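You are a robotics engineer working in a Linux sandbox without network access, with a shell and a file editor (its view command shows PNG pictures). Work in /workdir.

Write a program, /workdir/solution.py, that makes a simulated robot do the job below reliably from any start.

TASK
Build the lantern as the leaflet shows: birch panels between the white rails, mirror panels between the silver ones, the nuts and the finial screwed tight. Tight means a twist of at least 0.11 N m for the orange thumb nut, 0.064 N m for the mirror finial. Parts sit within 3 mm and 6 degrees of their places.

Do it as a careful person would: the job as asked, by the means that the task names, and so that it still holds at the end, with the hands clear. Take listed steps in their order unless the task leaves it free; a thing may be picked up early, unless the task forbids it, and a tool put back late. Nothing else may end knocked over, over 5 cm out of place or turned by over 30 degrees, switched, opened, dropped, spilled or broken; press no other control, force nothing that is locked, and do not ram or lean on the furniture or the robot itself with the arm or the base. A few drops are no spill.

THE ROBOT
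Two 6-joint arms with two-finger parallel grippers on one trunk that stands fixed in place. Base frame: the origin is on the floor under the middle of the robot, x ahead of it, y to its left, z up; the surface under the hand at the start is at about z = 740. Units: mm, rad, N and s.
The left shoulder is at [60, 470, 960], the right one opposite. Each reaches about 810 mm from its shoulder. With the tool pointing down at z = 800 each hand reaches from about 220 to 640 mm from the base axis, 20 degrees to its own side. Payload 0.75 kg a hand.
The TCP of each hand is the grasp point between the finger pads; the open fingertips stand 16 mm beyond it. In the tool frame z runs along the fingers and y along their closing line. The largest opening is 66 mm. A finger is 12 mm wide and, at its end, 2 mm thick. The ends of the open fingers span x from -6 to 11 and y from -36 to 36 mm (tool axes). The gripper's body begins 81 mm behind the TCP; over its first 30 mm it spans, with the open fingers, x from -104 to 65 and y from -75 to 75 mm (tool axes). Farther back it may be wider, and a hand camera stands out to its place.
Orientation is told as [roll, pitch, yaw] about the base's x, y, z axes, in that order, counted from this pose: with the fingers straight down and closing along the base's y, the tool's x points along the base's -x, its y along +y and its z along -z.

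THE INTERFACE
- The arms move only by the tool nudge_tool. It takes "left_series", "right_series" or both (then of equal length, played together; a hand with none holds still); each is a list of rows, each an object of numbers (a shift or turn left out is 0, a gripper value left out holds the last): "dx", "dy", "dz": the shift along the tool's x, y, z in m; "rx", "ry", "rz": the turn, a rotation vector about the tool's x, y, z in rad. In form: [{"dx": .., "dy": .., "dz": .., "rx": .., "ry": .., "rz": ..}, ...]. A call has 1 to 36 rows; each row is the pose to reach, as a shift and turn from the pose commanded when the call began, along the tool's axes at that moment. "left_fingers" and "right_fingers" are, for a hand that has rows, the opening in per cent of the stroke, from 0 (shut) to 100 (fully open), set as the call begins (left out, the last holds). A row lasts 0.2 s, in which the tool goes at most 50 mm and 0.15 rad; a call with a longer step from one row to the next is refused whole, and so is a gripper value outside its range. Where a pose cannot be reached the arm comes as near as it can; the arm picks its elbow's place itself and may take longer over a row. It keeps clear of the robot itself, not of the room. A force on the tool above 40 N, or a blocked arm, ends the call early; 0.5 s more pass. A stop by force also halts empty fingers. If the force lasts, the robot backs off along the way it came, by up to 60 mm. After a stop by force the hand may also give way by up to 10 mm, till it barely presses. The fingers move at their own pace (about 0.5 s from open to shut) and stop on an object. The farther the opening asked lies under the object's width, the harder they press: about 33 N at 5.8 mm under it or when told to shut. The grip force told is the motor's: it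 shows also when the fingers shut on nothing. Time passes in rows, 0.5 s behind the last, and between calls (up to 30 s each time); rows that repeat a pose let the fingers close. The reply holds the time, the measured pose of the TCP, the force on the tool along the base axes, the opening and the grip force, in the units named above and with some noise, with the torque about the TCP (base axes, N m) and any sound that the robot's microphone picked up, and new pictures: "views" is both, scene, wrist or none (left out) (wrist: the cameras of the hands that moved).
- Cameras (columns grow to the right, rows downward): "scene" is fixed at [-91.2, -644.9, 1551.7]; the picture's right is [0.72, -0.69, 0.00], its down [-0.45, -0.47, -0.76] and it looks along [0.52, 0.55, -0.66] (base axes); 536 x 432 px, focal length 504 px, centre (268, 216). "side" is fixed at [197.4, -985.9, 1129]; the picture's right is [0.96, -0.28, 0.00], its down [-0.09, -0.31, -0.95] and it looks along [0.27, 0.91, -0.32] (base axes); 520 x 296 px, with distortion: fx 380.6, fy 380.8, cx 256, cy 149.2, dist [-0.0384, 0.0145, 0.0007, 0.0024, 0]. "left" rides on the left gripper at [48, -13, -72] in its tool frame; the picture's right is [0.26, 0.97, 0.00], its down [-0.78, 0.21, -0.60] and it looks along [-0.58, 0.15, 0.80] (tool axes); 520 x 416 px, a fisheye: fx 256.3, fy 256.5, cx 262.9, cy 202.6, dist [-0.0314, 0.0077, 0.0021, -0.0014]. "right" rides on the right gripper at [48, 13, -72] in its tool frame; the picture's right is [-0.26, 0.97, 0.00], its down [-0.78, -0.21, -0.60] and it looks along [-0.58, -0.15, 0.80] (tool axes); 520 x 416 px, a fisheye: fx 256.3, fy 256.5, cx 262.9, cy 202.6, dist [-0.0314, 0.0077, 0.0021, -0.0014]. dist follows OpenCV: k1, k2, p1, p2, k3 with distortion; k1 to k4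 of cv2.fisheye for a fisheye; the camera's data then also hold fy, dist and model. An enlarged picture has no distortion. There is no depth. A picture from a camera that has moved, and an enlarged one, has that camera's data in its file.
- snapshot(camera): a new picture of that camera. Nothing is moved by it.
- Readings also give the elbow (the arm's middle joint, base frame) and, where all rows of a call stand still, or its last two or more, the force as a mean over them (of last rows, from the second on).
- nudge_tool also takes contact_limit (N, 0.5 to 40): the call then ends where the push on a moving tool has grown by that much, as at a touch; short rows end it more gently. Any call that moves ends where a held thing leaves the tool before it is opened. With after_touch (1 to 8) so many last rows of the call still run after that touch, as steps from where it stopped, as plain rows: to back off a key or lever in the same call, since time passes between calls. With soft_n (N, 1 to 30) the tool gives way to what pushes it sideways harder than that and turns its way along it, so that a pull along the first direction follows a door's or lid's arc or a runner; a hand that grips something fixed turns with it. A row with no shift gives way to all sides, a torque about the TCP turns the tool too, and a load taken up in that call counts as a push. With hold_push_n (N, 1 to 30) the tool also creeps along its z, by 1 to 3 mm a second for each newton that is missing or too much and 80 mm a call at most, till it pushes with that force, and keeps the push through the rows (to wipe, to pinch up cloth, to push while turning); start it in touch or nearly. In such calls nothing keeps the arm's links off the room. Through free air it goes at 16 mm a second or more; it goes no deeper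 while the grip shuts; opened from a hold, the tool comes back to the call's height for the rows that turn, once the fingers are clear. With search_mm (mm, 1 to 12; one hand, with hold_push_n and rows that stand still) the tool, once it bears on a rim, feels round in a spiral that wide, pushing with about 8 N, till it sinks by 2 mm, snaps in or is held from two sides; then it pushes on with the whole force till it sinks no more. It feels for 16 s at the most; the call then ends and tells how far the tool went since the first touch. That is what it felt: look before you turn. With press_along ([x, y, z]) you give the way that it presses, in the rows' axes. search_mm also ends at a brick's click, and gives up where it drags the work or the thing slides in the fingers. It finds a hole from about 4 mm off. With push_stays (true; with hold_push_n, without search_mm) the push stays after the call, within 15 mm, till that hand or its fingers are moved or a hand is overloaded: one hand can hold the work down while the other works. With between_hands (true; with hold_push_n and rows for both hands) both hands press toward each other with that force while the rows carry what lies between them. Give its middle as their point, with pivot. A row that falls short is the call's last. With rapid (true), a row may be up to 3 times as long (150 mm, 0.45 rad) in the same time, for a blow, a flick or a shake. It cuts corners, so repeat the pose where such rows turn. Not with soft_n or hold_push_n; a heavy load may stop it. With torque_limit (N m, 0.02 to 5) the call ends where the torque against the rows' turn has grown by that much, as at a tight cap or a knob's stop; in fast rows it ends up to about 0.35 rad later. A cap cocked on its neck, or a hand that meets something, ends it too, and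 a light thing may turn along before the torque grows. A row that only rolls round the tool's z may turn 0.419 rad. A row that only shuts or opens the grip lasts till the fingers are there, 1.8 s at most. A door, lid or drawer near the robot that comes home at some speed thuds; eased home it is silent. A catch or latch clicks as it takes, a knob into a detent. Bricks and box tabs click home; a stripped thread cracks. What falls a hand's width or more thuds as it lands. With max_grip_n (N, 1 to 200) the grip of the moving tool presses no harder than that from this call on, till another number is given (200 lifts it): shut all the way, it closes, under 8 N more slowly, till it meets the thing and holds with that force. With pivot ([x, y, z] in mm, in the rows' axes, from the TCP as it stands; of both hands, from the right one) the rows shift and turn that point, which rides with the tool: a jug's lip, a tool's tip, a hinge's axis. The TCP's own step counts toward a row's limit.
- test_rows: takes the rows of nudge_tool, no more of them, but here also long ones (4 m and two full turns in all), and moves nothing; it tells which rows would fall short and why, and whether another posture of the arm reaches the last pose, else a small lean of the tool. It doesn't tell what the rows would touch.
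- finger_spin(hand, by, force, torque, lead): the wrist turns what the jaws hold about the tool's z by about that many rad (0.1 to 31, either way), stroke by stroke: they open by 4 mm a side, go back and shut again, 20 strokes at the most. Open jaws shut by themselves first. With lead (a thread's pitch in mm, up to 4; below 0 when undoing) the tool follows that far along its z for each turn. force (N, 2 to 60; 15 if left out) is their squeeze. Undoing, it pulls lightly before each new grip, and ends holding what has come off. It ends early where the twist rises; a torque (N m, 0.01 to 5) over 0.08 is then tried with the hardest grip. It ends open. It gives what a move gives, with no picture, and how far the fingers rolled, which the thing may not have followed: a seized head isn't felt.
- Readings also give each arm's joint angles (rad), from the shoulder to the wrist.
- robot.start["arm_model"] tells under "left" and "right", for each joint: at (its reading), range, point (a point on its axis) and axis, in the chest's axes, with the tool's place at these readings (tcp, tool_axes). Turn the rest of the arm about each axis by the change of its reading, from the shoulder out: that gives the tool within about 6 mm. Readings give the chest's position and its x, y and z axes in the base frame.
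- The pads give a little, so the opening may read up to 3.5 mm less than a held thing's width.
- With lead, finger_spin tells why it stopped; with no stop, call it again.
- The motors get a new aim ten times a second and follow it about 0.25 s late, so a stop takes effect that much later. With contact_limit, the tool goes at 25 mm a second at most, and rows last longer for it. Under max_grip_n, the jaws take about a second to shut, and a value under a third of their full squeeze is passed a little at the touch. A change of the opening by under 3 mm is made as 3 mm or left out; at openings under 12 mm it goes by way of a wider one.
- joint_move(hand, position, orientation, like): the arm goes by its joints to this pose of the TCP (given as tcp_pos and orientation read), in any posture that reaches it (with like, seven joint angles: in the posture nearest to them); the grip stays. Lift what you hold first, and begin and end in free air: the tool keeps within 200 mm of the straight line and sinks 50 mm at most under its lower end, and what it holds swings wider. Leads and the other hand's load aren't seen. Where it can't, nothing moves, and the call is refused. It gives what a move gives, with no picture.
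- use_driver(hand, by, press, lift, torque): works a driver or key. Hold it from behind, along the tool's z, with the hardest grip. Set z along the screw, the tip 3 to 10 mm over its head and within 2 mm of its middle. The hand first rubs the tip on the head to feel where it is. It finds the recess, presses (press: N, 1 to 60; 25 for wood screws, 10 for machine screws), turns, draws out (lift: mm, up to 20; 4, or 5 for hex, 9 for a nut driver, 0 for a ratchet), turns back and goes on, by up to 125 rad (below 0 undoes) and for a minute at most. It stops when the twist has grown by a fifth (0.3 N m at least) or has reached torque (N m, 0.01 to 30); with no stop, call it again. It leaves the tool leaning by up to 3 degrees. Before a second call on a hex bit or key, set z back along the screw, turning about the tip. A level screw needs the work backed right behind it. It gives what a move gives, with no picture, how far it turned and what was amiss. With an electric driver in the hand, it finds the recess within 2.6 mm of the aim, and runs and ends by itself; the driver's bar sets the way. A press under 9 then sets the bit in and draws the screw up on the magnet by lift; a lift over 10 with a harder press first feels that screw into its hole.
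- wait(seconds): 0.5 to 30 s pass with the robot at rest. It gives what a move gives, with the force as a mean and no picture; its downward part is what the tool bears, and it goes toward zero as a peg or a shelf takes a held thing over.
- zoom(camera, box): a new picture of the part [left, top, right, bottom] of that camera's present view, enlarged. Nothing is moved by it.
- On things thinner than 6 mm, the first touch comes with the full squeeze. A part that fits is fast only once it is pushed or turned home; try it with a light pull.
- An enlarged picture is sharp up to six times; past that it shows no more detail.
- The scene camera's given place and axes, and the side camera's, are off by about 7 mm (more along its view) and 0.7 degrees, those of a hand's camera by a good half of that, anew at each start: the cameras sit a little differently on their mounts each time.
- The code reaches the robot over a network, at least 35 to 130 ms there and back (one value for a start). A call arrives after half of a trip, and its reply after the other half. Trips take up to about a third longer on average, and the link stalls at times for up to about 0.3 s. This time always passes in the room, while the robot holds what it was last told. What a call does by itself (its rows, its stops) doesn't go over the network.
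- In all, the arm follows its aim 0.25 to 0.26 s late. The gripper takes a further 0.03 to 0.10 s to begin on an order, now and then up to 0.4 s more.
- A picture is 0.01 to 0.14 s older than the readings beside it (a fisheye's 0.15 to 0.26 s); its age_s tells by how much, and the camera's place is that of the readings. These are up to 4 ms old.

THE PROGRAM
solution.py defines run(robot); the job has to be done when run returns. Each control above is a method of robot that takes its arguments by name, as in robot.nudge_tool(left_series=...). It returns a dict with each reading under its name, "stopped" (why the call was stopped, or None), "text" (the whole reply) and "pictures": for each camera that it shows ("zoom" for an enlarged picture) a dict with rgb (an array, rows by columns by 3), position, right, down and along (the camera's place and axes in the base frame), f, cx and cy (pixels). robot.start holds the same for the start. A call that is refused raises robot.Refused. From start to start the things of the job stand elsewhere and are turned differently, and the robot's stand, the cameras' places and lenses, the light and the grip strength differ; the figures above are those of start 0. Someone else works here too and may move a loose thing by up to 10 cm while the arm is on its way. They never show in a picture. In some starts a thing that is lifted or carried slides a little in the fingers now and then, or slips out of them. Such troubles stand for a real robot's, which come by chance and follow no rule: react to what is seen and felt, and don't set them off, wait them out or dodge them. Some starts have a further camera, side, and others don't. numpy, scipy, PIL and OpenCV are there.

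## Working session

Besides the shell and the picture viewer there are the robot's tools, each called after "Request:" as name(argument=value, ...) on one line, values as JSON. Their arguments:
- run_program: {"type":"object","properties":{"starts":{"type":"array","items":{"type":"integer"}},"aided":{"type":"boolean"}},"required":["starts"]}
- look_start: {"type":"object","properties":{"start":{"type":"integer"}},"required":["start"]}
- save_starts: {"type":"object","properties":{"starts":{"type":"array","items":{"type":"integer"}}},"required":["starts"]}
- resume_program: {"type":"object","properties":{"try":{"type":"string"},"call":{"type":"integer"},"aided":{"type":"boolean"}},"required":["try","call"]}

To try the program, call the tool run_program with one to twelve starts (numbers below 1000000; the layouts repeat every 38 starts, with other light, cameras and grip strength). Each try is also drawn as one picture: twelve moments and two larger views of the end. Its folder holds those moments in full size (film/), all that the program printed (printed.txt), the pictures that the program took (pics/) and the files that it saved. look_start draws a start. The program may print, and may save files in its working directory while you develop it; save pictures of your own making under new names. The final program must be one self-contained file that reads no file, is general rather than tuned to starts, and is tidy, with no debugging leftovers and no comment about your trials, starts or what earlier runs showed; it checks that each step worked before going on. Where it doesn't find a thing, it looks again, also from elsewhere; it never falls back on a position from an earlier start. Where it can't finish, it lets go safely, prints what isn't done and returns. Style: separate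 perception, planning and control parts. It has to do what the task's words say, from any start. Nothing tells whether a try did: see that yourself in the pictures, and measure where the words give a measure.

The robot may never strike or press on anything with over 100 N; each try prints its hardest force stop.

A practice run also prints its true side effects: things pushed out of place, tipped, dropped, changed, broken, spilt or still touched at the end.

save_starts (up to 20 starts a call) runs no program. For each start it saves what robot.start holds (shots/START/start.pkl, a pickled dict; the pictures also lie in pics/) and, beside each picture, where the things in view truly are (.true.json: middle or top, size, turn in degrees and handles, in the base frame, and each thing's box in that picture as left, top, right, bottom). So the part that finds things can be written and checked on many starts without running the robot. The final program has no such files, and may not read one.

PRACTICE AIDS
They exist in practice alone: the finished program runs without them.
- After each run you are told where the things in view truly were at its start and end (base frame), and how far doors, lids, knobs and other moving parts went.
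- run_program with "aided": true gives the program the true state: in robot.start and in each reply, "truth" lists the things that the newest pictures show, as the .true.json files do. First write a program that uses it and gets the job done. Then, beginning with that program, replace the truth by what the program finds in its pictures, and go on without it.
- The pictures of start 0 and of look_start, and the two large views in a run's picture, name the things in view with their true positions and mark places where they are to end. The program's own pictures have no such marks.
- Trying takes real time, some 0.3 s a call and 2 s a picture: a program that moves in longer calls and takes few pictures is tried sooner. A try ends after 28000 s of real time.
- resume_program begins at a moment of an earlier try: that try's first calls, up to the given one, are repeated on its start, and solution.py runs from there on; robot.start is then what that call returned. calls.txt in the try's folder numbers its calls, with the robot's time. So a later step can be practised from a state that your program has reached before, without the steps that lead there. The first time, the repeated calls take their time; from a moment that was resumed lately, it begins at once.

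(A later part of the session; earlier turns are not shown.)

```bash
cd /workdir; cat dev/harness.py; for e in 15 16 17; do echo "--- e$e"; cat dev/e$e.py; done; ls runs/023_start20 | head -40; head -c 600 runs/023_start20/printed.txt
```

```text
# ---------------- development harness ----------------
import os, pickle, time, traceback, io, sys, json
cv2.setNumThreads(1)
np.set_printoptions(precision=2, suppress=True, linewidth=200)
START = int(os.getcwd().rsplit('start', 1)[1]) if 'start' in os.getcwd() else -1
class Dev:
    troubles = 0; most_troubles = 14; most_time = 3200; most_wall = 3.4 * 3600; calls = 0; t = 0.; truth = None; t0 = time.time()
def note(*a):
    Dev.troubles += a[0] == 'TROUBLE'
    with open('log.txt', 'a') as f:
        f.write('%4d %6.1f ' % (Dev.calls, Dev.t) + ' '.join('%.2f' % x if isinstance(x, (float, np.floating)) else str(x) for x in a) + '\n')
class Pick(pickle.Pickler):
    def persistent_id(s, o):
        if isinstance(o, Spy): return '@robot'
        if isinstance(o, (type, Model)) or callable(o):
            for k, v in globals().items():
                if v is o and (not isinstance(o, type) or o.__module__ == __name__): return k
class Unpick(pickle.Unpickler):
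    def persistent_load(s, k): return Dev.robot if k == '@robot' else globals()[k]
def dump(name, obj):
    with open(name, 'wb') as f: Pick(f).dump(obj)
def undump(name):
    with open(name, 'rb') as f: return Unpick(f).load()
def keep(tag, **k):
    with open('keep.pkl', 'ab') as f: Pick(f).dump(dict(k, tag=tag, call=Dev.calls))
def kept(run):
    out = []
    with open(run + '/keep.pkl', 'rb') as f:
        while f.peek(1): out.append(Unpick(f).load())
    return out
def _slim(self):
    d = dict(self.__dict__); d['rgb'] = cv2.imencode('.png', np.rint(self.rgb).clip(0, 255).astype(np.uint8), [cv2.IMWRITE_PNG_COMPRESSION, 1])[1]; return d
def _fat(self, d):
    self.__dict__.update(d); self.rgb = cv2.imdecode(d['rgb'], 1).astype(np.float32)
View.__getstate__, View.__setstate__ = _slim, _fat
View.__copy__ = lambda self: (v := object.__new__(View), v.__dict__.update(self.__dict__))[0]
class Spy:
    def __init__(s, robot):
        s.r = robot; s.start = robot.start; s.Refused = robot.Refused; Dev.robot = s; Dev.truth = robot.start.get('truth')
    def __getattr__(s, n):
        def f(**a):
            if Dev.troubles > Dev.most_troubles or Dev.t > Dev.most_time or time.time() - Dev.t0 > Dev.most_wall or os.path.exists('/workdir/tmp/abort'): raise Abort()
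            Dev.calls += 1
            r = getattr(s.r, n)(**a); Dev.t = r.get('t', Dev.t); Dev.truth = r.get('truth') or Dev.truth
            extra = [l for l in r['text'].split('\n') if not l.startswith(('stops so far', 't:', 'left_', 'right_', 'chest', 'left joints', 'right joints'))]
            if n not in ('zoom', 'snapshot') and (extra or r['stopped']): note('TEXT', n, r['stopped'], ' | '.join(extra)[:600])
            with open('calls.pkl', 'ab') as g: pickle.dump((Dev.calls, n, a, {k: v for k, v in r.items() if k not in ('pictures', 'text')}), g)
            return r
        return f
Dev.robot = None
def checkpoint(obj, name=''):
    dump('cp%04d.pkl' % Dev.calls, obj); note('CHECKPOINT', name, 'cpu', time.process_time(), 'wall', time.time() - Dev.t0)
def resumed(robot):
    if robot.start['t'] < 0.5: return None
    path = open('/workdir/tmp/resume.txt').read().strip()
    Dev.calls = int(path[-8:-4]); obj = undump(path); note('RESUMED', path)
    return obj
def truth(bench, name):
    return [(apply(bench.calibration.root, t['centre']), t) for t in Dev.truth if name in t['name']]
real_run = run
class Abort(BaseException): pass
def run(robot):
    robot = Spy(robot)
    try: main(robot)
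    except (Exception, Abort):
        note(traceback.format_exc()); print(traceback.format_exc()[-400:])
    import resource; note('END cpu', time.process_time(), 'wall', time.time() - Dev.t0, 'rss', resource.getrusage(0).ru_maxrss // 1000)
def twist6(arm): return -float((arm.calibration.root[:3, :3] @ arm.link.reply[arm.side + '_wrist_torque']) @ -arm.tool[:3, 2])
def tw(p): return to_twist(p) / [1, 1, 1, DEG, DEG, DEG]
--- e15
# full runs; carry experiment on slip starts; forced topple on starts >= 380
def carry_test(robot):
    Dev.most_time = 1500; Dev.most_troubles = 14
    b = Builder(robot); b.persist(b.prepare, 2)
    rnd = np.random.default_rng(START)
    def step(kind):
        arm = next((arm for arm in b.arms.values() if arm.load), None)
        if arm is None:
            if not b.world.loose(kind): b.survey()
            if not b.world.loose(kind): raise Hopeless('no ' + kind.name)
            rooms = [b.world.room(side) for side in SIDES]
            starts = {t: pickup(t.kind, t.pose) for t in b.world.loose(kind)}
            for stop in stopovers(b.world, kind):
                move = plan_move(rooms, starts, stop, TO_TAKE, WORST_COST)
                if move: break
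            else: raise Trouble('no move')
            note('PLAN', kind.name, move.take.side, move.cost, move.thing.pose[:3, 3], move.thing.pose[2, 2])
            arm = b.take(move)
            for side_spot in ((-60, 0, 0), (-100, -SIGN[arm.side] * 200, 0)):
                q = look_posture(arm.room(alone=True), b.world.from_robot(side_spot), 300, 0, 15 * DEG)
                if q is not None: b.go(arm, q)
        b.put(arm, stopovers(b.world, arm.load.thing.kind))
        return True
    for kind in [NUT, ROOF, FINIAL, CANDLE, NUT, FRAME] * 8:
        try: b.persist(lambda: step(kind), 4, seat(kind, shift(z=500), 500))
        except Hopeless as e: note('HOPELESS', e)
def topple_test(robot):
    Dev.most_time = 1100; Dev.most_troubles = 14
    b = Builder(robot); b.persist(b.prepare, 2)
    for kind, height, tilt in ((CANDLE, 60, 75), (NUT, 90, 60), (FINIAL, 90, 60), (ROOF, 130, 30), (NUT, 140, 20), (FINIAL, 140, 20), (ROOF, 140, 15), (NUT, 140, 40)):
        s = next(s for s in b.todo if s.kind is kind)
        state = {'dropped': False}
        def step():
            arm = next((arm for arm in b.arms.values() if arm.load), None)
            if arm is None:
                if not b.world.loose(kind): b.survey()
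                if not b.world.loose(kind): raise Hopeless('no ' + kind.name)
                rooms = [b.world.room(side) for side in SIDES]
                things = b.world.loose(kind); things = [t for t in things if not upright(t.pose)] or things
                starts = {t: pickup(t.kind, t.pose) for t in things}
                for stop in stopovers(b.world, kind):
                    move = plan_move(rooms, starts, stop, TO_TAKE, WORST_COST)
                    if move: break
                else: raise Trouble('no move')
                note('PLAN', kind.name, move.take.side, move.cost, move.thing.pose[:3, 3], move.thing.pose[2, 2])
                arm = b.take(move)
            if not state['dropped']:
                state['dropped'] = True
                spot = stopovers(b.world, kind)[0].pose[:3, 3]
                tool = shift(*spot + [0, 0, height]) @ lean(bearing_from(arm.room(), spot), tilt * DEG)
                b.go(arm, arm.readings(tool), rest=1); note('DROPPED', kind.name, arm.held[:3, 3], arm.held[2, 2])
                arm.drive.work_fingers(arm.load.grasp.width + 12); arm._check(arm.drive.work_fingers(0.))
            b.put(arm, stopovers(b.world, kind))
            return True
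        try: b.persist(step, 5, seat(kind, shift(z=500), 500))
        except Hopeless as e: note('HOPELESS', e)
def main(robot):
    b = resumed(robot)
    if b is not None:
        b.build(); b.withdraw()
    elif START in (47, 52): carry_test(robot)
    elif START >= 380: topple_test(robot)
    else: real_run(robot)
--- e16
# full runs with forced drops. 380..759: frame, nut, roof; 760..1139: + panels; 1140..: + candle, posts
MODE = max(START, 0) // 380
if MODE:
    Dev.most_time = 2700; Dev.most_troubles = 30; Dev.most_wall = 2.5 * 3600
    RND = np.random.default_rng(START); old_travel = Arm.travel
    LEFT = Counter({FRAME: 2, NUT: 2, ROOF: 1})
    if MODE >= 2: LEFT.update({BIRCH: 1, MIRROR: 1})
    if MODE >= 3: LEFT.update({CANDLE: 1, POST: 2})
    def travel(self, q, opening=None, **options):
        kind = self.load and self.load.thing.kind
        if kind and LEFT[kind] > 0 and (KIT[kind] == 1 or RND.random() < (0.6 if KIT[kind] == 3 else 0.4)):
            route = self.room().route(self.drive.goal, q, self.drive.opening, self.load)
            if route is not None:
                P = self.drive.timed(route, 220., 0.68); n = 1 + int(RND.uniform(0.15, 0.95) * (len(P) - 1)); LEFT[kind] -= 1
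                self.drive.send(P[:n]); note('DROPPED', kind.name, self.held[:3, 3], n, len(P))
                self.drive.work_fingers(self.load.grasp.width + 12); self._check(self.drive.work_fingers(0.))
        return old_travel(self, q, opening, **options)
    Arm.travel = travel
    def build(self):
        while self.todo:
            if self.todo[0].on and not self.world.placed(self.todo[0].on) or self.todo[0].kind is NUT and not self.world.placed(FRAME): return
            if self.todo[0].kind is FINIAL: return
            seat = self.located(self.todo[0])
            try: self.persist(lambda: self.advance(seat), 6, seat)
            except Hopeless as e:
                note('HOPELESS', e)
                if any(a.load for a in self.arms.values()) or self.missing(): return
                for t in self.world.loose(seat.kind):
                    if not upright(t.pose): t.placed = True
            self.todo.pop(0)
    Builder.build = build
def main(robot):
    b = resumed(robot)
    if b is None: return real_run(robot)
    b.build(); b.withdraw()
--- e17
# short check: mirror panels only
Dev.most_wall = 1000; Dev.most_troubles = 6
def main(robot):
    b = Builder(robot); b.persist(b.prepare, 2)
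    b.todo = [s for s in b.todo if s.kind is MIRROR]
    b.build()
calls.pkl
calls.txt
cp0000.pkl
cp0063.pkl
cp0092.pkl
cp0119.pkl
cp0146.pkl
cp0172.pkl
cp0201.pkl
cp0227.pkl
cp0261.pkl
cp0289.pkl
cp0314.pkl
cp0342.pkl
cp0372.pkl
cp0400.pkl
cp0451.pkl
cp0477.pkl
cp0502.pkl
cp0524.pkl
cp0599.pkl
cp0855.pkl
cp0939.pkl
cp0964.pkl
film
film.png
keep.pkl
log.txt
pics
printed.txt
solution.py
A nut sits in its place, but could not be felt to be tight.
The lantern is built.
```

```bash
cd /workdir
for r in runs/01[5-9]*/log.txt runs/02*/log.txt; do if grep -q "PULL" $r; then echo "== $r"; grep -E "PECK (nut|finial)|PULL|placed roof|TROUBLE" $r | awk '/PECK/{s=$0; gsub(/ +/," ",s); printf "\n   %s", substr(s,1,70); p=1; next} /PULL/{printf " | %s", $NF; next} /placed roof/{s=$0; gsub(/ +/," ",s); if(p) printf " [%s]", substr(s,12,75); next} {if(p) printf "\n   !! %s",$0}'; echo; fi; done | cut -c1-200 | grep -v '^$' | head -250
```

```text
== runs/015_start114/log.txt
 | 33.0
== runs/015_start38/log.txt
 | 33.5
== runs/015_start76/log.txt
 | 29.0
== runs/016_start0/log.txt
    235 353.0 PECK nut (0, 0) [-0.07 -0.73 0.33] [-0.61 0.63 -0.04] | 0.25 [placed roof 0.85 255 [ 0.43 0.69 -0.23 -0.17 0.01 -0.2 ] [0.08 0.1 0.09]]
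    328 556.9 PECK finial (0, 0) [-0.15 0.48 -0.26] [-0.1 0.33 0.32] | 0.46
   !!  478  910.7 TROUBLE a pose is out of reach
== runs/016_start43/log.txt
    264 416.4 PECK finial (0, 0) [-0.14 0.36 -2.11] [-0.02 1.05 0.39] | 2.03
   !!  388  760.3 TROUBLE a pose is out of reach
   !!  391  762.9 TROUBLE a pose is out of reach
   !!  424  833.9 TROUBLE the finial isn't where it was
   !!  467  925.0 TROUBLE the finial isn't where it was
   !!  510 1017.1 TROUBLE the finial isn't where it was
   !!  554 1110.5 TROUBLE the finial isn't where it was
== runs/018_start127/log.txt
    522 809.3 PECK nut (0, 0) [ 0.04 -0.12 0.47] [-0.45 -0.05 -0.19] | 0.06
    603 1027.1 PECK nut (0, 0) [ 3.21 -1.69 0.96] [-1.95 -0.88 -1.5 ] | 5.47
    618 1045.9 PECK nut (0, 0) [ 0.11 0.13 -0.8 ] [-0.8 -0.21 -0.53] | -0.32
    708 1270.5 PECK nut (0, 0) [-0.24 -0.33 -1.2 ] [ 0.21 -0.62 -0.17] | -0.29 [ placed roof 0.88 254 [ 0.66 -0.07 -0.11 -0.26 0.15 -0.59] [0.07 0.08 0.07]]
    799 1463.4 PECK finial (0, 0) [-0.14 -0.42 -1.34] [ 0.26 0.56 -0.35] | 2.95 [ placed roof 0.80 246 [ 0.62 -0.64 2.97 -0.05 -0.38 0.67] [0.08 0.07 0.1 ]]
== runs/018_start132/log.txt
    721 1235.9 PECK nut (0, 0) [-0.12 -1.82 1.72] [-0.35 1.32 -0.96]
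    730 1244.9 PECK nut (0, 0) [0.77 1.73 0.27] [-0.08 1.05 -0.12] | 0.06
    817 1481.5 PECK nut (0, 0) [ 0.95 -0.1 -0.42] [0.09 0.88 0.3 ] | 0.32
    927 1742.2 PECK nut (0, 0) [-0.56 -0.03 -0.11] [ 0.44 0.76 -0.17] | 0.00 [ placed roof 0.88 246 [-0.59 -0.38 0.08 -0.08 -0.03 -0.03] [0.1 0.1 0.17]]
   1024 1958.7 PECK finial (0, 0) [-0.23 0.11 -0.95] [-0.42 1.26 -1.72] | 6.27 [ placed roof 0.80 244 [ 0.05 -0.23 6.73 0.54 -0.56 0.21] [0.09 0.1 0.12]]
== runs/018_start47/log.txt
    696 1164.7 PECK nut (0, 0) [-0.53 -0.67 -0.81] [0.7 0.25 0.24] | 0.18
    770 1359.3 PECK nut (0, 0) [0.08 0.82 0.27] [0.15 0.01 0.13] | 0.09
    851 1575.8 PECK nut (0, 0) [-0.61 -0.83 1.5 ] [0.83 0.03 0.25]
    863 1587.2 PECK nut (0, 0) [-0.84 -0.09 1.58] [ 0.49 -0.16 -0.25]
    876 1600.6 PECK nut (1, 0) [-0.24 0.67 0.79] [1.24 0.02 0.41] | 0.22 [ placed roof 0.84 246 [-0.68 -0.58 -0.06 -0.19 -0.15 -0.35] [0.08 0.07 0.08]
    981 1815.3 PECK finial (0, 0) [-0.39 -0.26 0.08] [0.67 1.52 0.27] | 2.57 [ placed roof 0.70 240 [-0.01 0.22 1.63 -0.06 0.62 0.09] [0.25 0.29 0.15]]
== runs/019_start117/log.txt
    604 817.5 PECK nut (0, 0) [0.19 0.61 0.64] [ 0.7 0.28 -0.01] | 0.13
    688 985.1 PECK nut (0, 0) [ 1.12 1.62 -1.45] [ 1.47 -0.99 -0.01] | 0.23
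    755 1150.2 PECK nut (0, 0) [ 0.36 -0.14 -1.37] [0.36 0.38 0.23] | 0.87 [ placed roof 0.68 256 [ 1.47 0.32 -0.07 0.45 0.13 -0.28] [0.1 0.09 0.11]]
    891 1427.5 PECK finial (0, 0) [ 0.57 0.21 -0.77] [ 0.95 -0.49 -0.67] | 3.76 [ placed roof 0.57 225 [ 0.21 0.03 3.36 0.02 -0.05 -0.72] [0.11 0.09 0.12]]
== runs/019_start119/log.txt
    570 812.2 PECK nut (0, 0) [0.39 0.4 1.07] [0.38 0.96 0.09] | 1.19
    700 1096.8 PECK nut (0, 0) [ 0.05 0.31 -0.59] [1.01 0.99 0.14] | 0.12
    775 1279.8 PECK nut (0, 0) [-0.39 0.3 0.87] [-1.36 2.93 0.44] | 0.45 [ placed roof 0.90 236 [ 0.24 0.26 -0.36 -0.08 -0.03 0.27] [0.07 0.11 0.08]]
    910 1540.7 PECK finial (0, 0) [ 0.72 2.96 -0.72] [4.45 1.94 0.6 ] | 0.44
== runs/019_start120/log.txt
    601 818.6 PECK nut (0, 0) [ 0.18 -0.56 0.72] [1.3 0.04 0.03] | 0.44
    676 1017.2 PECK nut (0, 0) [-0.69 1.46 -1.06] [0.42 1.07 0.77] | 0.35
    767 1234.5 PECK nut (0, 0) [-2. 1.73 -2.55] [ 1.09 -0.06 0.75] | 0.09 [ placed roof 0.92 247 [-0.3 0.51 -0.39 -0.12 -0.03 0.23] [0.06 0.08 0.08]]
    865 1417.3 PECK finial (0, 0) [-0.24 -0.7 -0.52] [-0.38 0.61 0.2 ] | 3.77 [ placed roof 0.89 231 [ 1.15 0.85 3.41 0.04 0.12 -0. ] [0.07 0.09 0.08]]
== runs/019_start121/log.txt
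    500 724.4 PECK nut (0, 0) [ 0.48 1.33 -0.95] [1.14 0.03 0.29] | -0.28
    591 942.3 PECK nut (0, 0) [ 0.2 0.86 -1.26] [ 0.37 -1.88 -0.41] | 0.20
    655 1094.0 PECK nut (0, 0) [ 0.04 -0.04 -1.07] [0.75 0.54 0.1 ] | 0.83 [ placed roof 0.89 237 [ 0.34 -0.27 -0.26 -0.17 -0.31 -0.27] [0.07 0.12 0.08]
    778 1336.2 PECK finial (0, 0) [-1.03 -3.12 -1.21] [ 1.25 -1.77 -0.23] | 4.30 [ placed roof 0.76 247 [ 0.09 0.08 -0.01 0.7 0.13 0.09] [0.07 0.1 0.11]]
    793 1353.1 PECK finial (0, 0) [-0.37 -0.94 -0.79] [ 1.29 -2.82 0.23] | 4.56 [ placed roof 0.77 234 [ 0.82 -0.74 4.7 0.8 -0.07 -0.28] [0.07 0.09 0.11]]
== runs/019_start125/log.txt
    522 733.0 PECK nut (0, 0) [-0. 0.29 -1.24] [ 1.07 0.46 -0.15] | 0.30
    617 954.3 PECK nut (0, 0) [ 0.71 0.34 -1.37] [ 0.7 -1.62 0.03] | 0.20
    684 1115.3 PECK nut (0, 0) [-0.35 -0.14 -1.6 ] [0.43 0.69 0.65] | 0.27 [ placed roof 0.82 229 [-0.25 -0.75 -0.37 -0.25 -0.19 0.18] [0.09 0.1 0.08]]
    828 1392.4 PECK finial (0, 0) [-0.28 0.26 -1.8 ] [ 0.9 1.26 -0.82] | 4.72 [ placed roof 0.74 256 [-0.02 -0.52 4.42 -0.15 -0.14 -1.13] [0.1 0.06 0.09]]
== runs/019_start128/log.txt
    701 1139.1 PECK nut (0, 0) [-0.52 -0.08 0.07] [0.52 0.64 0. ] | -0.07
    773 1329.4 PECK nut (0, 0) [-0.14 -0.39 -1.06] [ 0.43 0.48 -0.1 ] | 0.04
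    856 1553.9 PECK nut (0, 0) [-0.27 1.59 -1.01] [ 0.05 -0.18 0.16] | 0.07 [ placed roof 0.84 258 [ 0.43 0.77 -0.42 -0.19 -0.16 -0.26] [0.07 0.08 0.08]]
    943 1737.1 PECK finial (0, 0) [0.65 1.02 0.64] [ 0.8 0.31 -0.05] | 0.70
== runs/020_start115/log.txt
    747 1118.7 PECK nut (0, 0) [ 0.26 1.34 -0.1 ] [-0.21 0.33 -0.02] | 0.02
    810 1259.4 PECK nut (0, 0) [-0.12 0.81 -0.64] [0.5 0.58 0.34] | 0.10
    878 1428.2 PECK nut (0, 0) [ 0.4 0.65 -1.97] [ 0.16 -0.71 0.29] | -0.01 [ placed roof 0.72 248 [ 0.03 -0.34 0.25 -0.16 -0.13 -0.15] [0.09 0.08 0.11]]
    971 1611.2 PECK finial (0, 0) [ 0.36 0.21 -0.76] [ 0.5 -0.61 0.36] | 0.32
== runs/020_start119/log.txt
    584 811.8 PECK nut (0, 0) [-0.94 0.17 1.63] [1.49 0.73 0.23]
   !!  587  813.7 TROUBLE a pose is out of reach
    600 826.9 PECK nut (0, 0) [-0.19 0.59 -1.67] [0.35 1.31 0.8 ] | 1.52
    768 1175.2 PECK nut (0, 0) [-0.9 0.31 -0.39] [0.06 0.43 0.16] | 0.14
    859 1387.9 PECK nut (0, 0) [-1.5 -1.08 1.42] [-0.03 -0.56 -0.31] | 0.47 [ placed roof 0.89 237 [ 0.57 -0.7 -0.38 -0.03 0.15 -0.21] [0.1 0.08 0.07]]
    981 1625.1 PECK finial (0, 0) [-0.28 -0.1 -1.58] [0.43 0.58 0.05] | 1.49
== runs/020_start122/log.txt
    553 796.2 PECK nut (0, 0) [-0.18 0.36 -0.56] [ 0.51 -0.15 0.31] | 0.38
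    633 963.1 PECK nut (0, 0) [ 0.56 0.71 -1. ] [0.49 0.36 0.39] | 0.14
    703 1136.2 PECK nut (0, 0) [-0.29 0.09 -0.71] [-0.26 0.1 0.24] | 0.07 [ placed roof 0.94 248 [-0.48 -0.5 -0.27 -0.23 0.06 -0.43] [0.08 0.07 0.08]]
    796 1313.6 PECK finial (0, 0) [-0.29 0.02 -0.76] [0.25 0.52 0.43] | 0.50
== runs/020_start128/log.txt
    825 1208.3 PECK nut (0, 0) [-0.12 -0.09 -1.1 ] [0.55 0.66 0.52] | -0.03
    902 1404.3 PECK nut (0, 0) [-0.38 0.39 -0.78] [0.8 0.72 0.39] | 0.02
    979 1623.5 PECK nut (0, 0) [-0.12 -0.35 -1.32] [ 0.12 -0.63 0.34] | 0.08 [ placed roof 0.83 249 [ 0.05 -0.42 -0.43 -0.25 -0.01 -0.4 ] [0.08 0.08 0.09]
   1072 1814.6 PECK finial (0, 0) [ 0.6 -0.09 0.68] [0.73 0.36 0.06] | 2.48 [ placed roof 0.78 232 [-0.22 1.03 2.62 -0.16 0.39 -0.43] [0.09 0.09 0.09]]
== runs/020_start132/log.txt
   1043 1398.8 PECK nut (0, 0) [-0.43 -1.25 0.31] [-0.09 0.97 0.69] | -0.10
   1150 1652.5 PECK nut (0, 0) [ 0.96 0.06 -0.27] [-0.02 0.43 1.54] | 0.38
   !! 1154 1662.7 TROUBLE the right arm was stopped: stopped in row 11 (right hand): the held thing left the tool; the commanded pose is now the measured one
   !! 1161 1668.7 TROUBLE the nut has come off its thread
   !! 1175 1700.1 TROUBLE no free way for the left arm
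== runs/020_start383/log.txt
    587 842.5 PECK nut (0, 0) [ 0.99 0.02 -1.13] [ 0.79 -0.3 0.3 ] | 0.25
    670 1019.7 PECK nut (0, 0) [-1.28 0.13 -0.77] [ 0.54 -0.59 0.45] | 0.25
   !!  729 1172.6 TROUBLE the nut slipped out of the fingers
   !!  755 1218.7 TROUBLE the nut slipped out of the fingers
   !!  770 1248.2 TROUBLE the nut isn't where it was
   !!  786 1281.2 TROUBLE the nut isn't where it was
   !!  802 1314.8 TROUBLE the nut isn't where it was
   !!  818 1348.4 TROUBLE the nut isn't where it was
   !!  829 1363.5 TROUBLE the roof slipped out of the fingers
== runs/020_start769/log.txt
    832 1536.2 PECK nut (0, 0) [ 0.18 0.25 -0.76] [ 0.69 1.19 -0.44] | 0.49
   !!  904 1738.7 TROUBLE the nut isn't where it was
   !!  918 1762.5 TROUBLE the nut isn't where it was
   !!  932 1791.8 TROUBLE the nut isn't where it was
   !!  946 1821.1 TROUBLE the nut isn't where it was
   !!  960 1846.9 TROUBLE the nut isn't where it was
   !!  974 1878.2 TROUBLE the nut isn't where it was
   !!  976 1881.4 TROUBLE the roof has moved
   !!  992 1902.9 TROUBLE the roof slipped out of the fingers [ placed roof 0.92 249 [-0. 0.19 -0.22 -0.16 -0.36 -0.35] [0.12 0.1 0.17]]
== runs/021_start1147/log.txt
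    751 1188.9 PECK nut (0, 0) [-0.32 0.16 -0.72] [ 0.09 1.08 -0.16] | 0.28 | 0.41 | 0.98
   !!  822 1404.6 TROUBLE the nut doesn't get tight
   !!  867 1508.9 TROUBLE the nut doesn't get tight
   !!  919 1611.5 TROUBLE the nut slipped out of the fingers
   !!  944 1650.6 TROUBLE the nut slipped out of the fingers
   !!  956 1662.5 TROUBLE no way to bring the nut to its place
   !!  960 1676.1 TROUBLE no way to bring the nut to its place
   !!  964 1680.7 TROUBLE no way to bring the nut to its place
   !!  968 1685.0 TROUBLE no way to bring the nut to its place
    996 1719.1 PECK nut (0, 0) [ 0.25 -0.18 -0.65] [-0.14 2.2 -0.56] | 0.65 | 1.72 | 2.16
   !! 1058 1861.6 TROUBLE the roof slipped out of the fingers [ placed roof 0.90 237 [ 1.22 0.38 -0.29 -0.08 -0.17 -0.05] [0.07 0.08 0.07]]
== runs/021_start1150/log.txt
   1001 1695.5 PECK nut (0, 0) [ 0.48 0.24 -0.19] [0.29 0.48 0.18] | 0.16 | 0.22 | 0.65
   !! 1104 1929.4 TROUBLE no way to bring the nut to its place
   !! 1108 1934.2 TROUBLE no way to bring the nut to its place
   !! 1112 1938.3 TROUBLE no way to bring the nut to its place
   !! 1116 1942.6 TROUBLE no way to bring the nut to its place
   !! 1120 1946.8 TROUBLE no way to bring the nut to its place
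   !! 1124 1951.2 TROUBLE no way to bring the nut to its place
   !! 1142 1978.9 TROUBLE the roof slipped out of the fingers
== runs/021_start129/log.txt
    583 800.8 PECK nut (0, 0) [ 0.3 0.11 -0.76] [-0.03 0.51 0.45] | -0.13 | -0.13 | -0.33
    699 1061.4 PECK nut (0, 0) [ 0.46 -0.11 -1.19] [0.34 1.06 0.6 ] | 0.48 | 0.77 | 0.94
    791 1249.2 PECK nut (0, 0) [ 0.39 -0.4 -0.53] [ 0.16 1.16 -0.19] | -0.24 | -0.15 | -0.06 [ placed roof 0.77 239 [ 0.04 0.32 0.08 -0.09 0.48 0.29] [0.11 0.09 0.1 ]]
    907 1480.8 PECK finial (0, 0) [-0.45 0.71 -1.6 ] [0.29 0.59 0.22] | 3.94 [ placed roof 0.79 251 [-0.25 0.26 3.97 -0.19 -0.58 0.02] [0.09 0.08 0.18]]
== runs/021_start132/log.txt
    621 955.1 PECK nut (0, 0) [ 0.24 0.48 -0.5 ] [ 0.07 0.83 -0.07] | -0.03 | -0.03 | 0.21
    727 1203.0 PECK nut (0, 0) [ 0.6 -1.02 -0.7 ] [-0.13 1.02 -0.45] | -0.02 | 0.87 | 1.55
    838 1461.6 PECK nut (0, 0) [-0.12 -3.23 -1.42] [-0.59 -0.58 -1.29] | 0.18 | 0.21 | 0.26 [ placed roof 0.88 245 [-0.58 0.44 0.08 0.02 0.25 -0.08] [0.09 0.07 0.08]]
    937 1667.8 PECK finial (0, 0) [0.85 0.85 0.69] [-0.95 -0.25 -0.45] | 4.20 [ placed roof 0.86 230 [-0.44 -0.1 4.06 0.13 -0.41 0.26] [0.08 0.07 0.08]]
== runs/021_start152/log.txt
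    586 790.1 PECK nut (0, 0) [-0.03 1.04 0.46] [-0.11 1.32 -0.42] | 0.33 | 0.54 | 0.91
   !!  660  997.2 TROUBLE the nut doesn't get tight
    724 1107.9 PECK nut (0, 0) [-0.59 -1.39 0.59] [-0.54 -0.21 0.87] | 0.30 | 1.02 | 2.15
    811 1306.6 PECK nut (0, 0) [-0.38 0.18 -0.26] [0.09 0.87 0.06] | 0.27 | 0.83 | 1.29 [ placed roof 0.86 249 [ 0.26 -0.26 -0.19 -0.05 -0. -0.17] [0.08 0.06 0.09]]
   !!  895 1466.2 TROUBLE the finial isn't where it was
    926 1535.0 PECK finial (0, 0) [-0.37 -0.06 -0.97] [-0.34 0.44 0.2 ] | 1.47 | 4.37 [ placed roof 0.69 258 [ 0.47 0.1 3.79 0.34 0.16 -0.16] [0.09 0.07 0.1 ]]
== runs/021_start156/log.txt
    566 782.0 PECK nut (0, 0) [ 0.33 0.45 -0.35] [ 0.07 1.06 -0.07] | 0.33 | 0.29 | 1.69
    658 994.3 PECK nut (0, 0) [0.19 1.35 0.2 ] [0.08 1.26 0.78] | 0.17 | 0.37 | 0.57
    731 1160.0 PECK nut (0, 0) [ 0.32 0.14 -0.39] [ 0.42 2.6 -0.28] | 0.30 | 0.97 | 1.14 [ placed roof 0.92 236 [ 0. 0.33 -0.21 -0.21 0.24 0.01] [0.1 0.07 0.09]]
    858 1408.7 PECK finial (0, 0) [-0.13 0.98 -0.68] [ 0.03 0.99 -0.15] | 1.51 | 5.15 [ placed roof 0.75 261 [ 0.75 0.92 4.96 0.17 -0.34 -0.45] [0.09 0.08 0.08]]
== runs/021_start168/log.txt
    578 797.3 PECK nut (0, 0) [ 0.09 0.48 -0.74] [0.37 1.04 0.3 ] | -0.08 | -0.03 | 0.16
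    655 985.0 PECK nut (0, 0) [-0.23 -0.48 0.72] [-0.03 1.03 0.96] | 0.02 | 0.86 | 2.02
    744 1196.9 PECK nut (0, 0) [-0.26 -0.24 -0.57] [-0.13 1.48 -0.16] | 0.23 | 0.34 | 1.11 [ placed roof 0.87 251 [-0.02 0.24 -0.4 -0.37 0.02 0.36] [0.07 0.07 0.08]]
    856 1392.3 PECK finial (0, 0) [ 0.52 0.87 -0.29] [0.21 1.34 0.54] | 3.44 [ placed roof 0.83 246 [ 1. 1.13 4.04 0.41 -0. -0.37] [0.08 0.1 0.16]]
== runs/021_start169/log.txt
    625 828.2 PECK nut (0, 0) [-0.57 0.44 -1.3 ] [0.17 0.87 0.45] | 1.92 | 3.06
    641 845.6 PECK nut (0, 0) [ 0.12 0.77 -0.53] [-0.24 1.31 0.77] | 0.15 | 0.86 | 8.41
    651 858.6 PECK nut (-1.5, 0) [-1.41 -0.37 -3.96] [-0.16 0.97 0.26]
    661 867.3 PECK nut (1.3, 0) [ 1.42 0.68 -1.48] [ 0.59 1.69 -0.08] | 6.34
    670 879.2 PECK nut (-0.7, 1.3) [-0.38 0.37 -1.41] [0.18 1.53 0.23] | 0.13 | 0.11 | 0.14
    742 1067.5 PECK nut (0, 0) [-0.36 -0.26 -1.14] [0.38 0.63 0.1 ] | 1.48 | 2.49 | 2.80
    756 1084.4 PECK nut (0, 0) [-0.17 -0.19 -1.51] [0.64 1.41 0.71] | 0.16 | 0.22 | 0.53
    845 1322.6 PECK nut (0, 0) [-0.85 -0.21 -0.9 ] [-0.27 1.94 0.25] | 0.48 | 0.95 | 3.33
    862 1340.7 PECK nut (0, 0) [ 1.98 -1.41 7.76] [ 0.67 2.08 -0.5 ]
    875 1352.2 PECK nut (-1.5, 0) [ 0.37 -0.02 9.44] [-0.12 1.83 -0.13]
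    883 1359.3 PECK nut (1.3, 0) [ 3.84 -0.55 9.02] [ 0.08 0.74 -0.35]
    891 1366.6 PECK nut (-0.7, 1.3) [1.63 0.07 8.69] [-0.24 0.55 0.08]
    896 1371.3 PECK nut (-0.7, -1.3) [ 0.8 -1.85 9.58] [ 0.06 0.68 -0.28]
    908 1381.9 PECK nut (0.7, 1.3) [4.09 0.46 9.43] [-0. 1.04 -0.2 ]
    919 1392.0 PECK nut (0.7, -1.3) [ 4.19 -1.68 9.06] [0.21 1.1 0.39]
   !!  924 1396.9 TROUBLE the nut doesn't go into its place
    935 1407.8 PECK nut (0, 0) [ 1.59 -0.78 8.76] [-0.9 0.23 0.23]
    942 1414.2 PECK nut (0, 0) [ 1.22 -0.53 8.88] [-1.07 0.41 0.67]
    949 1420.5 PECK nut (-1.5, 0) [-0.01 0.07 9.01] [-0.75 0.56 0.23]
    962 1431.5 PECK nut (1.3, 0) [2.7 0.45 8.77] [-0.2 1.21 -0.01]
    973 1441.2 PECK nut (-0.7, 1.3) [1.8 0.65 9.07] [-1.08 1.44 0.67]
    986 1451.9 PECK nut (-0.7, -1.3) [ 0.65 -1.33 8.65] [-1.8 2.05 0.48]
    998 1462.2 PECK nut (0.7, 1.3) [1.99 0.75 9.14] [-1.5 2.84 0.42]
   1004 1467.8 PECK nut (0.7, -1.3) [ 2.4 -1.46 8.92] [-0.64 0.23 0.12]
   !! 1009 1472.5 TROUBLE the nut doesn't go into its place
   1023 1492.2 PECK nut (0, 0) [ 1.45 -0.79 9.49] [ 0.76 -0.83 -0.26]
   1033 1500.6 PECK nut (0, 0) [ 1.55 -0.73 10.2 ] [ 1.75 -0.73 -0.91]
   1045 1510.5 PECK nut (-1.5, 0) [-0.31 -1.69 10.36] [ 1.92 -0.32 -0.59]
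   1057 1520.7 PECK nut (1.3, 0) [ 2.52 -0.65 10.42] [ 1.32 -0.24 -0.62]
   1063 1526.1 PECK nut (-0.7, 1.3) [ 0.65 0.52 10.52] [ 0.52 -1. -0.48]
   1074 1535.5 PECK nut (-0.7, -1.3) [ 0.32 -1.87 10.79] [ 1.74 -0.48 -0.
   1086 1545.6 PECK nut (0.7, 1.3) [ 2.46 1.22 10.25] [ 1.56 -0.77 -0.63]
   1094 1552.5 PECK nut (0.7, -1.3) [ 2.7 -2.34 10.87] [ 0.83 -1.13 -0.9 
   !! 1098 1556.0 TROUBLE the nut doesn't go into its place
   1113 1568.5 PECK nut (0, 0) [ 1.36 -0.78 10.93] [ 1.2 -0.91 -0.58]
   1118 1572.9 PECK nut (0, 0) [ 2.35 -0.86 10.6 ] [ 0.46 -0.38 -0.56]
   1131 1583.9 PECK nut (-1.5, 0) [ 0.77 -0.32 9.8 ] [ 3.55 -0.67 -1.05]
   1137 1589.4 PECK nut (1.3, 0) [ 3.52 -0.87 10.38] [ 0.28 -0.47 -0.08]
   1146 1597.1 PECK nut (-0.7, 1.3) [ 1.27 0.62 10.13] [ 2.17 -0.05 -0.59
   1151 1601.6 PECK nut (-0.7, -1.3) [ 1.48 -2.11 10.74] [ 1.06 -0.7 -1.0
   1157 1607.1 PECK nut (0.7, 1.3) [ 2.21 0.76 10.1 ] [ 0.31 -0.03 -0.45]
   1170 1617.8 PECK nut (0.7, -1.3) [ 2.73 -1.54 10.42] [ 1.95 -0.35 -0.9
   !! 1175 1622.2 TROUBLE the nut doesn't go into its place
   1193 1637.2 PECK nut (0, 0) [ 0.3 -0.36 10.14] [ 2.35 -0.24 -0.35]
   1201 1644.0 PECK nut (0, 0) [ 0.57 -0.56 10.51] [ 1.04 -0.59 -0.46]
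   1211 1652.5 PECK nut (-1.5, 0) [ 0.15 -0.48 10.11] [ 1.55 -0.22 -0.3 ]
   1224 1663.3 PECK nut (1.3, 0) [ 3.64 -1.34 10.07] [ 1.28 -0.37 -0.9 ]
   1233 1670.8 PECK nut (-0.7, 1.3) [1.02 0.35 9.59] [ 0.76 -0.33 -0.39]
   1238 1675.4 PECK nut (-0.7, -1.3) [ 0.99 -1.74 9.8 ] [ 1.11 -1.72 -0.4
   1250 1685.8 PECK nut (0.7, 1.3) [ 2.94 1.13 11.94] [ 1.77 -0.27 -0.58]
   1257 1691.9 PECK nut (0.7, -1.3) [ 2.25 -2.33 12.14] [ 0.89 -0.02 -0.3
   !! 1262 1696.9 TROUBLE the nut doesn't go into its place
   !! 1284 1731.3 TROUBLE the nut has moved
   !! 1313 1790.5 TROUBLE the nut has moved
== runs/021_start171/log.txt
    686 906.9 PECK nut (0, 0) [-0.36 0.29 -0.09] [0.59 0.74 0.03] | -0.27 | -0.25 | 0.08
    795 1148.1 PECK nut (0, 0) [-0.27 -0.78 0.29] [-0.14 1.04 -0.15] | -0.03 | 0.34 | 1.31
    871 1315.4 PECK nut (0, 0) [-0.29 1.11 -0.81] [-0.25 0.7 0.06] | -0.02 | -0.04 | 0.08 [ placed roof 0.87 250 [ 0.03 -0.05 -0.17 -0.09 -0.49 0.04] [0.08 0.07 0.08]]
   1004 1589.5 PECK finial (0, 0) [ 0.45 -0.36 -1.45] [0.41 1.15 0.27] | 0.43 | 3.83 [ placed roof 0.76 256 [ 0.82 -1.26 3.71 -0.1 -0.25 -0.12] [0.08 0.06 0.07]]
== runs/021_start52/log.txt
    680 1028.8 PECK nut (0, 0) [ 0.01 -0.01 -0.7 ] [ 0.15 0.94 -0.15] | 0.64 | 0.95 | 1.37
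    757 1229.5 PECK nut (0, 0) [ 0.19 0.67 -1.06] [0.13 0.82 0.09] | 0.33 | 0.50 | 0.79
    831 1433.2 PECK nut (0, 0) [-0.51 0.11 -0.48] [-0.03 1.36 0.28] | 0.07 | 0.15 | 0.36 [ placed roof 0.83 246 [-0.03 -0.44 -0.27 0.11 0.19 -0.69] [0.08 0.07 0.09]]
    929 1620.5 PECK finial (0, 0) [1.29 0.25 1.24] [0.4 2.05 0.04] | 3.37 [ placed roof 0.83 232 [ 0.85 -0.17 3.53 -0.01 -0.13 0.53] [0.07 0.07 0.09]]
== runs/022_start117/log.txt
    552 717.5 PECK nut (0, 0) [ 0.9 -0.39 -0.09] [-0.16 1.29 -0.34] | 0.36 | 0.52 | 1.15
    638 884.9 PECK nut (0, 0) [ 0.79 0.67 -0.39] [0.52 1.02 0.45] | 0.36 | 0.70 | 1.35
    705 1049.8 PECK nut (0, 0) [0.12 0.82 0.06] [ 0.34 0.68 -0.25] | 4.00 | 4.15 | 5.30 [ placed roof 0.76 256 [-0.97 -0.35 -0.11 0.1 -0.43 0.03] [0.09 0.07 0.1 ]]
   !!  793 1253.0 TROUBLE the finial isn't where it was
    825 1313.4 PECK finial (0, 0) [ 0.2 -0.56 -1.06] [-0.13 1.6 0.33] | 2.02 | 4.72 [ placed roof 0.63 245 [ 0.52 0.24 4.11 0.32 0.01 -0.35] [0.1 0.08 0.09]]
== runs/023_start20/log.txt
    539 734.2 PECK nut (0, 0) [-0.13 0.48 -1.33] [0.18 0.82 0.27] | 0.29 | 0.48 | 0.65
    624 932.9 PECK nut (0, 0) [ 0.81 0.07 -0.99] [-0.41 1.05 0.88] | 0.44 | 1.07 | 1.02
   !!  723 1203.6 TROUBLE the nut doesn't get tight
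   !!  782 1336.3 TROUBLE the nut doesn't get tight
   !!  841 1471.3 TROUBLE the nut doesn't get tight
    874 1513.3 PECK nut (0, 0) [-0.44 0.66 -0.58] [-0.01 0.96 0.5 ] | 0.00 | 0.32 | 0.62 [ placed roof 0.92 248 [ 0.06 -0.07 -0.27 0.03 -0.12 0.05] [0.09 0.07 0.1 ]]
    982 1713.6 PECK finial (0, 0) [-0.19 0.58 -0.7 ] [ 0.23 1.04 -0.1 ] | 2.23 | 4.75 [ placed roof 0.61 249 [-0.87 -0.25 3.95 -0.37 0.19 0.08] [0.1 0.07 0.1 ]]
== runs/023_start207/log.txt
    591 784.8 PECK nut (0, 0) [-1.13 0.25 -0.97] [0.05 1.74 1.46] | 0.12 | 0.55 | 1.16
    666 982.4 PECK nut (0, 0) [-0.29 -0.39 -1.29] [-0.04 0.48 0.54] | 0.50 | 0.58 | 0.49
    748 1208.8 PECK nut (0, 0) [ 0.08 -0.04 -0.25] [-0.31 0.85 -0.14] | 0.00 | 0.23 | 0.20 [ placed roof 0.85 248 [ 0.62 -0.8 -0.3 0.01 -0.26 0.48] [0.08 0.07 0.08]]
    859 1419.7 PECK finial (0, 0) [-0.2 -0.06 -1.59] [-0.08 0.65 0.43] | 5.52 [ placed roof 0.73 249 [ 1.21 0.99 4.67 0.12 0.06 -0.46] [0.08 0.06 0.09]]
== runs/023_start208/log.txt
    649 886.1 PECK nut (0, 0) [3.63 0.49 0.06] [-1.66 3.09 -4.35] | 2.68 | 16.42
```

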